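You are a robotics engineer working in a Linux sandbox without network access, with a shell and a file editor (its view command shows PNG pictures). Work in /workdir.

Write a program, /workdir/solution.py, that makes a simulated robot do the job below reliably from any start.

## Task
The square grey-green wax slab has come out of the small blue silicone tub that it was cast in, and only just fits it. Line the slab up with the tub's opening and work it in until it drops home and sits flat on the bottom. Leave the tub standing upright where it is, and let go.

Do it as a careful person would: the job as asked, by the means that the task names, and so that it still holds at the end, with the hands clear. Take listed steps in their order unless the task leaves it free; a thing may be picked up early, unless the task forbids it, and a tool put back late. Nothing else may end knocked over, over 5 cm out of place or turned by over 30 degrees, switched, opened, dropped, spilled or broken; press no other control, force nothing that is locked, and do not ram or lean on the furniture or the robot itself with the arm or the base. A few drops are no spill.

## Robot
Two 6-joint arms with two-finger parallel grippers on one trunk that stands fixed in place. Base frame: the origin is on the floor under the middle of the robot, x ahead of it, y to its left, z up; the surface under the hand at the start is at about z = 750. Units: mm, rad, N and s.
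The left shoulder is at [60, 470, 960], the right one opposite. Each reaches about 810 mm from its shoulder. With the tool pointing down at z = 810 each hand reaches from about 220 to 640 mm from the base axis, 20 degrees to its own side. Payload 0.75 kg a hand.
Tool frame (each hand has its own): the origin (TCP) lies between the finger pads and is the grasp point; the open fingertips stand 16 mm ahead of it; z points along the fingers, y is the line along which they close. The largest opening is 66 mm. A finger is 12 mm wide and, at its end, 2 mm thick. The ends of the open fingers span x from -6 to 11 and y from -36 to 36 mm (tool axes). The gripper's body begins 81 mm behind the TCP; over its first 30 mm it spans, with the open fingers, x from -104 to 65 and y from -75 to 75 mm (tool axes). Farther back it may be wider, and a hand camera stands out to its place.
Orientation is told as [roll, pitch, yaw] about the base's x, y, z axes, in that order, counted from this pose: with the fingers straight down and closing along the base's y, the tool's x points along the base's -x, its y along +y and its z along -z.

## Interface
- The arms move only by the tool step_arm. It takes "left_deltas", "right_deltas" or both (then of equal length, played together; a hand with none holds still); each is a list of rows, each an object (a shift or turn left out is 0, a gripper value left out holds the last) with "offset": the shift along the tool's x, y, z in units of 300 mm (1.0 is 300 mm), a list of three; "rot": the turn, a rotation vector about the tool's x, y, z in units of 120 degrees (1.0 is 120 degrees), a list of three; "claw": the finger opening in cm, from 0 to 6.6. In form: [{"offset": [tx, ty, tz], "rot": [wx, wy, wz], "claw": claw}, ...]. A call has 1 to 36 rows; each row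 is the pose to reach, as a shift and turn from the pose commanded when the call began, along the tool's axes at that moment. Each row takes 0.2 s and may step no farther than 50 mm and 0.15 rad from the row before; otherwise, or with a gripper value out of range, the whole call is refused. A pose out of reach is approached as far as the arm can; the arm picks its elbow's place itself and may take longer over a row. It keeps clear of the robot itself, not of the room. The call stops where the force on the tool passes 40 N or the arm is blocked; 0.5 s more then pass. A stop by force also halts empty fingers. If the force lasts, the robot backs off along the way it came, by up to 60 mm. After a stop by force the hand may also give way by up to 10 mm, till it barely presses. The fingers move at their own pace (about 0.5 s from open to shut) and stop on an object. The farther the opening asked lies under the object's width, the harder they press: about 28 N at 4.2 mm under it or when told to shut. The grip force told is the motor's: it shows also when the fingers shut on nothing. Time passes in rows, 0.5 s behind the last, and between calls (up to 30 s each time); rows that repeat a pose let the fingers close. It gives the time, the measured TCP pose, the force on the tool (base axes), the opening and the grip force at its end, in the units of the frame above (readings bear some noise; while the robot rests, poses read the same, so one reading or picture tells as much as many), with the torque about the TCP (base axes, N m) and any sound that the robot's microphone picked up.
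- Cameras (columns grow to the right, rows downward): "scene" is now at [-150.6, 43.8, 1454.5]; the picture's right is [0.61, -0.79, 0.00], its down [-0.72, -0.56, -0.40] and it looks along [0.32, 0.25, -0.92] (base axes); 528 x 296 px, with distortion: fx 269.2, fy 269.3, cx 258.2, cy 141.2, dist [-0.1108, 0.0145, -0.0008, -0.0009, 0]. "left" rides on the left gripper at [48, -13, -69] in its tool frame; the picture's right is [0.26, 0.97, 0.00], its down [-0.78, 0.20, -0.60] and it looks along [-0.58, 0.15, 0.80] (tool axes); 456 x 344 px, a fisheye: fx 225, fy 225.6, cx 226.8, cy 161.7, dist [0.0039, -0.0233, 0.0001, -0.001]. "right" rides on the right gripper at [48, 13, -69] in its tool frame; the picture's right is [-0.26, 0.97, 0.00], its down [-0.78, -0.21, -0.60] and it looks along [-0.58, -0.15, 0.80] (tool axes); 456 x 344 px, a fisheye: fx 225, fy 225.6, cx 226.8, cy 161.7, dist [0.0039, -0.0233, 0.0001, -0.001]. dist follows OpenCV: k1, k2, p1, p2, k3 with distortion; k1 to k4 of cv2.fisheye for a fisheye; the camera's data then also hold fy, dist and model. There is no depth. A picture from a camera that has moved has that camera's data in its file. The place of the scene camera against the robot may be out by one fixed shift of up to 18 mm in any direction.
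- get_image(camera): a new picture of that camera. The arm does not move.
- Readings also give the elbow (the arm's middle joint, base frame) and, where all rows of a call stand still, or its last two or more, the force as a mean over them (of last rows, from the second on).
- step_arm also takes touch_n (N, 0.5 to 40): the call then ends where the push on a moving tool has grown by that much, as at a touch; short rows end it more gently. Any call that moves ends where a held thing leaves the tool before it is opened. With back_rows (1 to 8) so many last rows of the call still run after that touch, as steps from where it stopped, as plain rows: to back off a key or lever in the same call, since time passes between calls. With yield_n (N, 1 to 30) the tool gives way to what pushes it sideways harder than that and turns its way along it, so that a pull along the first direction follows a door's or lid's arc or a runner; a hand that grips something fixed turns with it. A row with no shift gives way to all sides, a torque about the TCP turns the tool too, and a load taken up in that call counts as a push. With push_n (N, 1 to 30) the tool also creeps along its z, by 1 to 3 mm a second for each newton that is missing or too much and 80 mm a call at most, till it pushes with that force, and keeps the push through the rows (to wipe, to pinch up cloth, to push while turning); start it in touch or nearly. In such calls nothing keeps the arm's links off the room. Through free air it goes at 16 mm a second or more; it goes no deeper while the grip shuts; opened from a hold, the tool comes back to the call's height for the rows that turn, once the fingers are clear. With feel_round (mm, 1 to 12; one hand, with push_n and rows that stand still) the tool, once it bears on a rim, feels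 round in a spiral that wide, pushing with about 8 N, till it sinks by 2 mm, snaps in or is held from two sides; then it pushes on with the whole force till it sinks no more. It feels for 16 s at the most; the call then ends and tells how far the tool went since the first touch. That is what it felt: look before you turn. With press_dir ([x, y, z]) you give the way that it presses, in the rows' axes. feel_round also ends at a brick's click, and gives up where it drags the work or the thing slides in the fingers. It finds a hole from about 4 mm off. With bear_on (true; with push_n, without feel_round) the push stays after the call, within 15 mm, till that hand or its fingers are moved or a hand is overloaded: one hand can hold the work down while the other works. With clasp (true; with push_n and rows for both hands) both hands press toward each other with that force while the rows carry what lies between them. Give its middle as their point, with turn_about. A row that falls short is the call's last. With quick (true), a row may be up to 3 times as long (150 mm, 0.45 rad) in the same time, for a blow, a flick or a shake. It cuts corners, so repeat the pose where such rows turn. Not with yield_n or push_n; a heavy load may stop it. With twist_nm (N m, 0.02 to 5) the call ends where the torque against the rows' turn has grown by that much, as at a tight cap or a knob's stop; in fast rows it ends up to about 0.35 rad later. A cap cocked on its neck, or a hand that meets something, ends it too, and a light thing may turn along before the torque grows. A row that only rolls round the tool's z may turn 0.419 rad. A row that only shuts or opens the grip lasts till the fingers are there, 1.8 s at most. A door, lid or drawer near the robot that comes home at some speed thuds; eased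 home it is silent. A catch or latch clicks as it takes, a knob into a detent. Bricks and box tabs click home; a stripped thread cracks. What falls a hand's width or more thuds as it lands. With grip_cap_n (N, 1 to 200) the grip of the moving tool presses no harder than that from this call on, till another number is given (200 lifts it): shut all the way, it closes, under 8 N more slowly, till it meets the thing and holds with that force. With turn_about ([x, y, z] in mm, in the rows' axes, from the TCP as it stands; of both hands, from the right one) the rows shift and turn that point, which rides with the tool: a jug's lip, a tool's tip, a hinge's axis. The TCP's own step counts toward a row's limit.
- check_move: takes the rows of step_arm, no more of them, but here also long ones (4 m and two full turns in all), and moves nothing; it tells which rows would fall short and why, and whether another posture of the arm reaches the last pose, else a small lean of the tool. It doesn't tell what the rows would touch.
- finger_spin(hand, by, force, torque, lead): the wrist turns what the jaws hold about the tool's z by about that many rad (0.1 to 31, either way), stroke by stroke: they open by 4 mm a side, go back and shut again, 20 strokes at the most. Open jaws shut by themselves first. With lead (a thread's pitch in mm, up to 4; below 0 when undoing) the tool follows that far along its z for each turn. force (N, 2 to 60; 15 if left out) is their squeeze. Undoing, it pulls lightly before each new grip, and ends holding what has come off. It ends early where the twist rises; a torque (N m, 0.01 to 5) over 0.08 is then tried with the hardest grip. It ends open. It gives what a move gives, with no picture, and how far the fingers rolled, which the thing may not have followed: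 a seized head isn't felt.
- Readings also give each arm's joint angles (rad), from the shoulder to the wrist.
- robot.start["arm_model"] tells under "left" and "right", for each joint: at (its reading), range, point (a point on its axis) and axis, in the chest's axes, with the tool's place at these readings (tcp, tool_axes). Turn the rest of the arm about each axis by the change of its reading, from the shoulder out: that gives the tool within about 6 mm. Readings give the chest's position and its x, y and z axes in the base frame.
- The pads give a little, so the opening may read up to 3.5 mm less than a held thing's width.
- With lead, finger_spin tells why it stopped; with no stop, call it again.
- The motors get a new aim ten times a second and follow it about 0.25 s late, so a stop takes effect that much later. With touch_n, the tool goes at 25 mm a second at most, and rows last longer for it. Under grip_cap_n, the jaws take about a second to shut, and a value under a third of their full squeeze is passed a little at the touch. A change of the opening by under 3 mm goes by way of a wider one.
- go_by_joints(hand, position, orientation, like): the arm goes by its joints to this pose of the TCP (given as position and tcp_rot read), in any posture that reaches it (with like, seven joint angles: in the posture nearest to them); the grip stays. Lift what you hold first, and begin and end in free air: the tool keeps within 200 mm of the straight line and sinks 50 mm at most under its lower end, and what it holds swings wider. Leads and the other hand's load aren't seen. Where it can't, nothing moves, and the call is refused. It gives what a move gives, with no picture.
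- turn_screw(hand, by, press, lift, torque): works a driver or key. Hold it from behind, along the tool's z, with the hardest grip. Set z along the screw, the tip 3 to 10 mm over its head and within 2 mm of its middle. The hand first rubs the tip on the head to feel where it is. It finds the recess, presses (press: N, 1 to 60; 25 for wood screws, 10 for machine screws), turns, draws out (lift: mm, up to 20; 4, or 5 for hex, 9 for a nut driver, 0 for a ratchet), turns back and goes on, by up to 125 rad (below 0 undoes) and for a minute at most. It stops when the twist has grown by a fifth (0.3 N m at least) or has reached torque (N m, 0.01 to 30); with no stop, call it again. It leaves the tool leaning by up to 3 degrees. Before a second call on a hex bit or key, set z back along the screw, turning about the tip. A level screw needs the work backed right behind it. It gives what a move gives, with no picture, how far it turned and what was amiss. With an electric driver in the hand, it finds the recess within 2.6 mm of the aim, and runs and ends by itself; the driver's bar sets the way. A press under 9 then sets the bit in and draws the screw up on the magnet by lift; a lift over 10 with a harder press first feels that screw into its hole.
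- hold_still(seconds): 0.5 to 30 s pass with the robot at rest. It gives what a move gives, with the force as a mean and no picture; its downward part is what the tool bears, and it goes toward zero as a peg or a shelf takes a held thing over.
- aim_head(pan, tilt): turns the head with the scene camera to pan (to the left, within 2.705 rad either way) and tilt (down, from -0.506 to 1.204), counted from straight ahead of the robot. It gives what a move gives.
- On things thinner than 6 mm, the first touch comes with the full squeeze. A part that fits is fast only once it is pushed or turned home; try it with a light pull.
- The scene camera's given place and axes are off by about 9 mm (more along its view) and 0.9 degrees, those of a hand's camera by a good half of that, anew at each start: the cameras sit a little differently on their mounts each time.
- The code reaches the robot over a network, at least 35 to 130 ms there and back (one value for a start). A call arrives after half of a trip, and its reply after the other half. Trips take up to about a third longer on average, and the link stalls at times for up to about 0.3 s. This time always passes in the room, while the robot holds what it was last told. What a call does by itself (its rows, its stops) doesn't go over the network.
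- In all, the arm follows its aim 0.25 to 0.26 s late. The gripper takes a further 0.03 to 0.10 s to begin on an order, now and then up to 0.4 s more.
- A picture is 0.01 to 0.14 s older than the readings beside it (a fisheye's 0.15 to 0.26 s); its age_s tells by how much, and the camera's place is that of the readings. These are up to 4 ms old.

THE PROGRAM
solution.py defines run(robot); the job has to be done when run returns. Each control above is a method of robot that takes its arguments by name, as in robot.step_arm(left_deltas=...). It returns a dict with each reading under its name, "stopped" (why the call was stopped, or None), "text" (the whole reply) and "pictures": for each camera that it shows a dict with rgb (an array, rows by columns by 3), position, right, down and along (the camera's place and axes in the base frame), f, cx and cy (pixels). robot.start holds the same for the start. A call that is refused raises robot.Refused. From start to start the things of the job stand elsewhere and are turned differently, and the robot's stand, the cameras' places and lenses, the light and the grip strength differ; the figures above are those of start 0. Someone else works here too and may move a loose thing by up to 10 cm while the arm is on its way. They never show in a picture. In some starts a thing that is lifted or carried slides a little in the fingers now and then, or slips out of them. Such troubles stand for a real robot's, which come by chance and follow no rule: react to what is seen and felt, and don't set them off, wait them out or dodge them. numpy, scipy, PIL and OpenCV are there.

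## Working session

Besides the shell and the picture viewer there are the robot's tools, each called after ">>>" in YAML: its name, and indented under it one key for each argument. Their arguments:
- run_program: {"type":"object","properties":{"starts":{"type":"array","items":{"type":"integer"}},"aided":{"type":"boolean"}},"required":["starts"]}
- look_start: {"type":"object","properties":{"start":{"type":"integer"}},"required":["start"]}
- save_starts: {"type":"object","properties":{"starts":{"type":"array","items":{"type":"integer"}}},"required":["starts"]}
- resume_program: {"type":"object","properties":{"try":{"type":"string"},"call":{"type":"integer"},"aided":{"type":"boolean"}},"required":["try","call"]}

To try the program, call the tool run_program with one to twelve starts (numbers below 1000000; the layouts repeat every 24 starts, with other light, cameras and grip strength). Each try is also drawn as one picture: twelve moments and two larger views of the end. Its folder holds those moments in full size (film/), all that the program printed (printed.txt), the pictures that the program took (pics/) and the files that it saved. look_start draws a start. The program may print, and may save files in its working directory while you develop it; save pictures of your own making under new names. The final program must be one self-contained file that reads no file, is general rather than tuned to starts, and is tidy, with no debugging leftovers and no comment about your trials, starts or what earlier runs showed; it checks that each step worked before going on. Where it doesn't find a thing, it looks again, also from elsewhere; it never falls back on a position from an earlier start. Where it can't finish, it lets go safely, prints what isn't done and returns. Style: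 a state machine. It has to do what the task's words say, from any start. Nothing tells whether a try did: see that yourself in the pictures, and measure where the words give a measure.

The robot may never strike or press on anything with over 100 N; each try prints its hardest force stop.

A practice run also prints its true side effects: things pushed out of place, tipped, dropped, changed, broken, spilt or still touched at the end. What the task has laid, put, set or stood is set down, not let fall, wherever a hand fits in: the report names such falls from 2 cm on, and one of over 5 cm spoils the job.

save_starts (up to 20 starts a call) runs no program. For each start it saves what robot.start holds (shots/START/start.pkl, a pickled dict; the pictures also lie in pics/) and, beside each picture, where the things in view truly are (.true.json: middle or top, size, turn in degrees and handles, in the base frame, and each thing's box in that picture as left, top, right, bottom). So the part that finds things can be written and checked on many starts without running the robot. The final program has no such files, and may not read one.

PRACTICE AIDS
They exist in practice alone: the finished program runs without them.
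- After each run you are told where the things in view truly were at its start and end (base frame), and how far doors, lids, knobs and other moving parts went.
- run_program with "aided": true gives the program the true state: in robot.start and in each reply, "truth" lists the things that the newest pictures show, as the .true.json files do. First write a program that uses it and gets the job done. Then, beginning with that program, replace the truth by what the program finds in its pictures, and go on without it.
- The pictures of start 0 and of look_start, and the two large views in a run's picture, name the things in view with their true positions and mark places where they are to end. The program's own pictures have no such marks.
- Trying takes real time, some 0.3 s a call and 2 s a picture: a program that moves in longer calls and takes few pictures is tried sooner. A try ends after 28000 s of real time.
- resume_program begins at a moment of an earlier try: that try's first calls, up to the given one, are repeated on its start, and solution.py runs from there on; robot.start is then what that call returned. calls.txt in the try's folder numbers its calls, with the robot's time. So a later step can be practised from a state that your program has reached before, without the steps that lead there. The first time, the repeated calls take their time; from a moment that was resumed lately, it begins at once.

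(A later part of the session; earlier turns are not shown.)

View /tmp/slip114745.png

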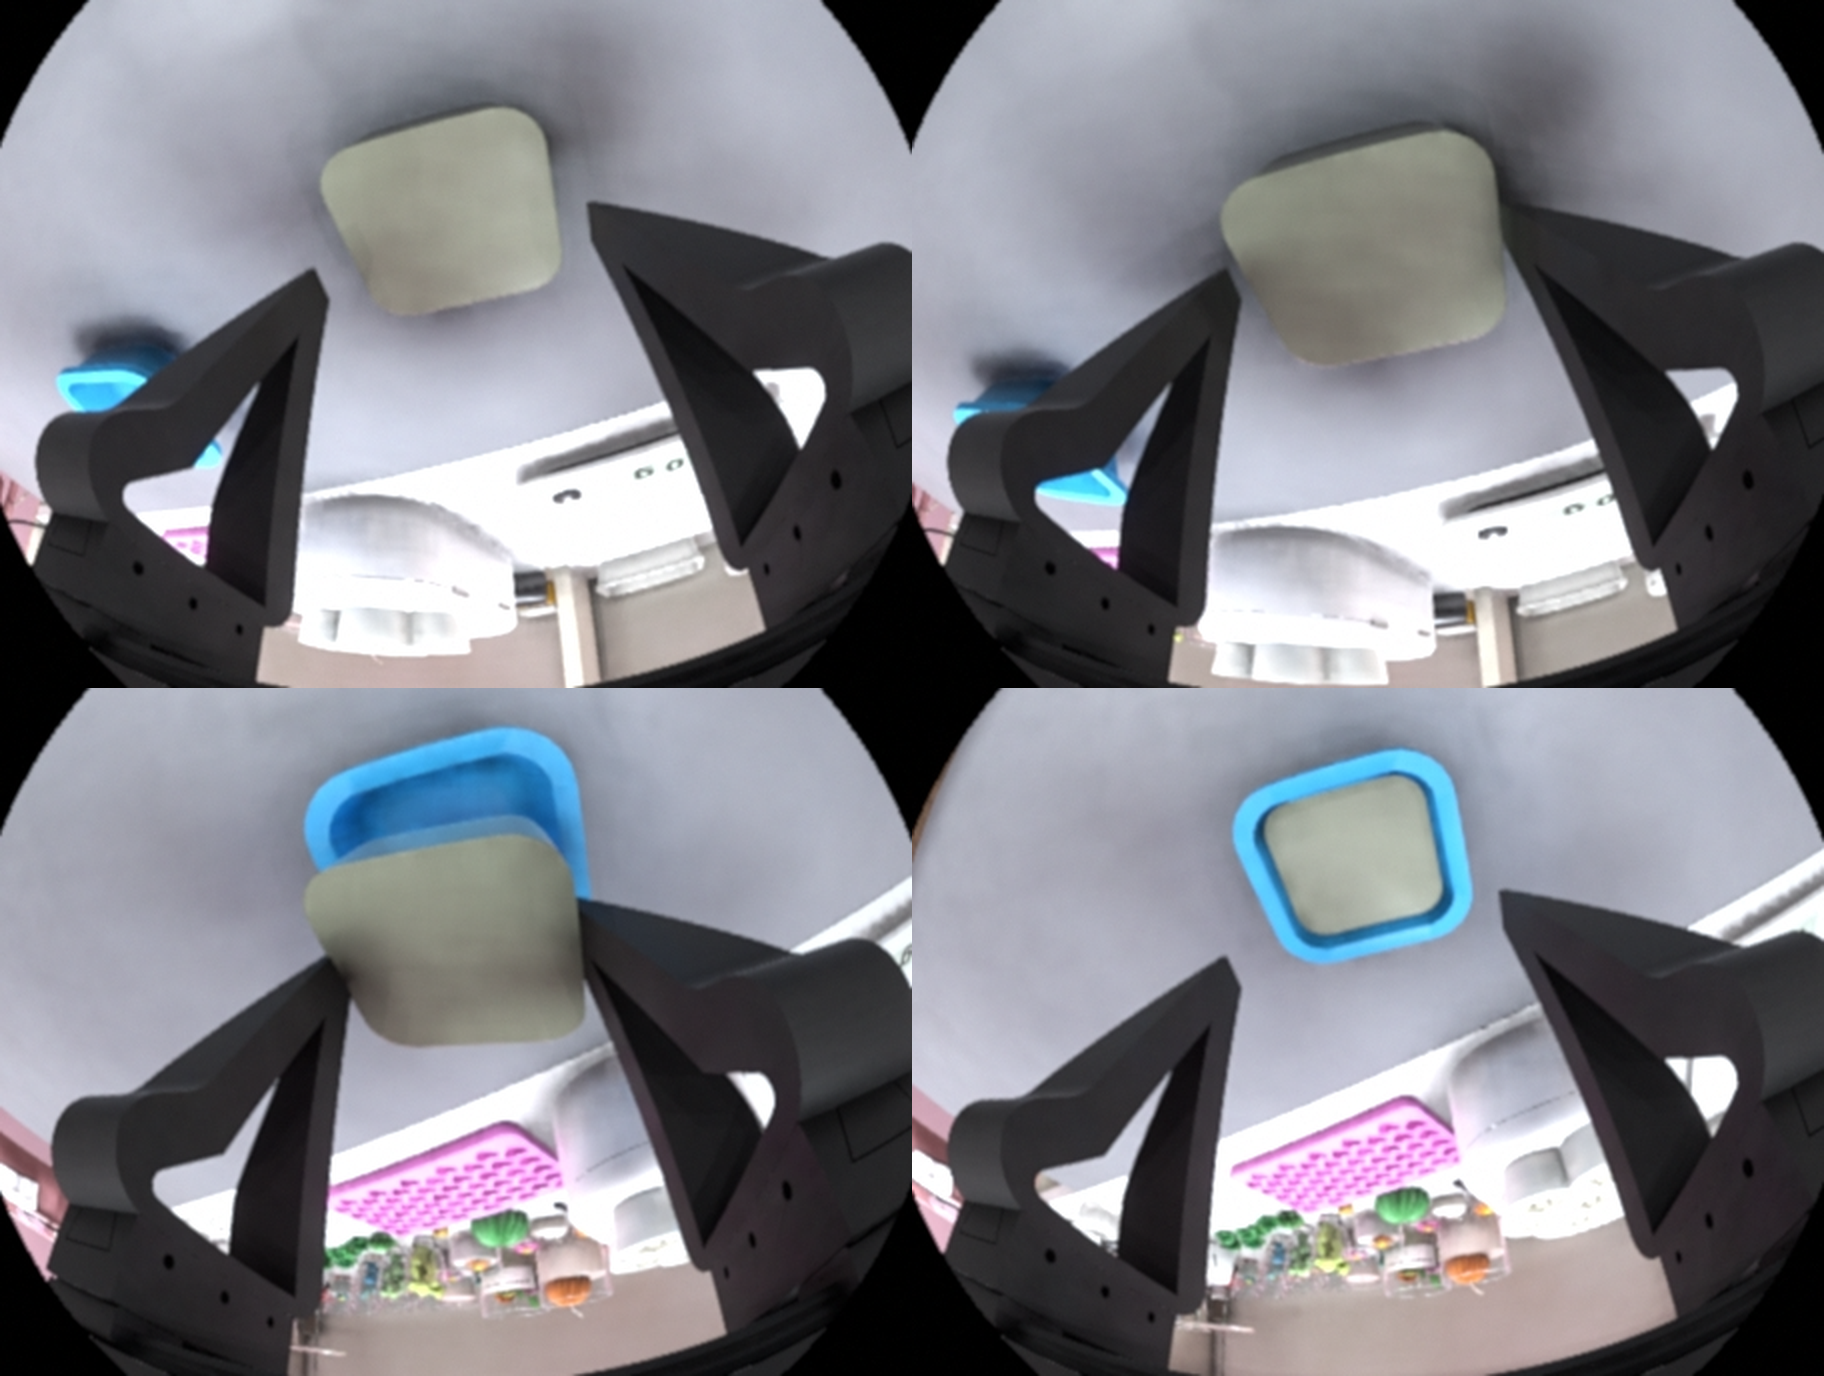

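View /workdir/runs/029_start114745/film/06_42s.png

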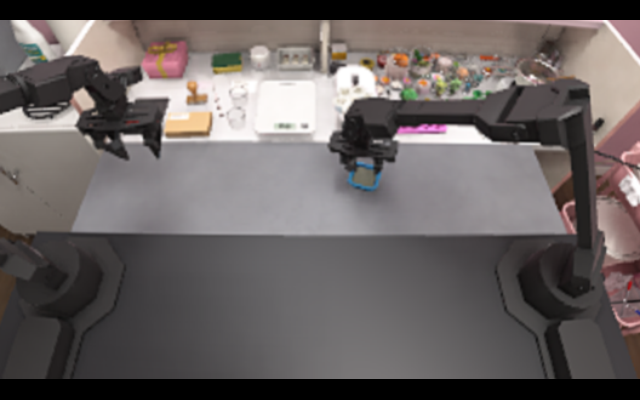

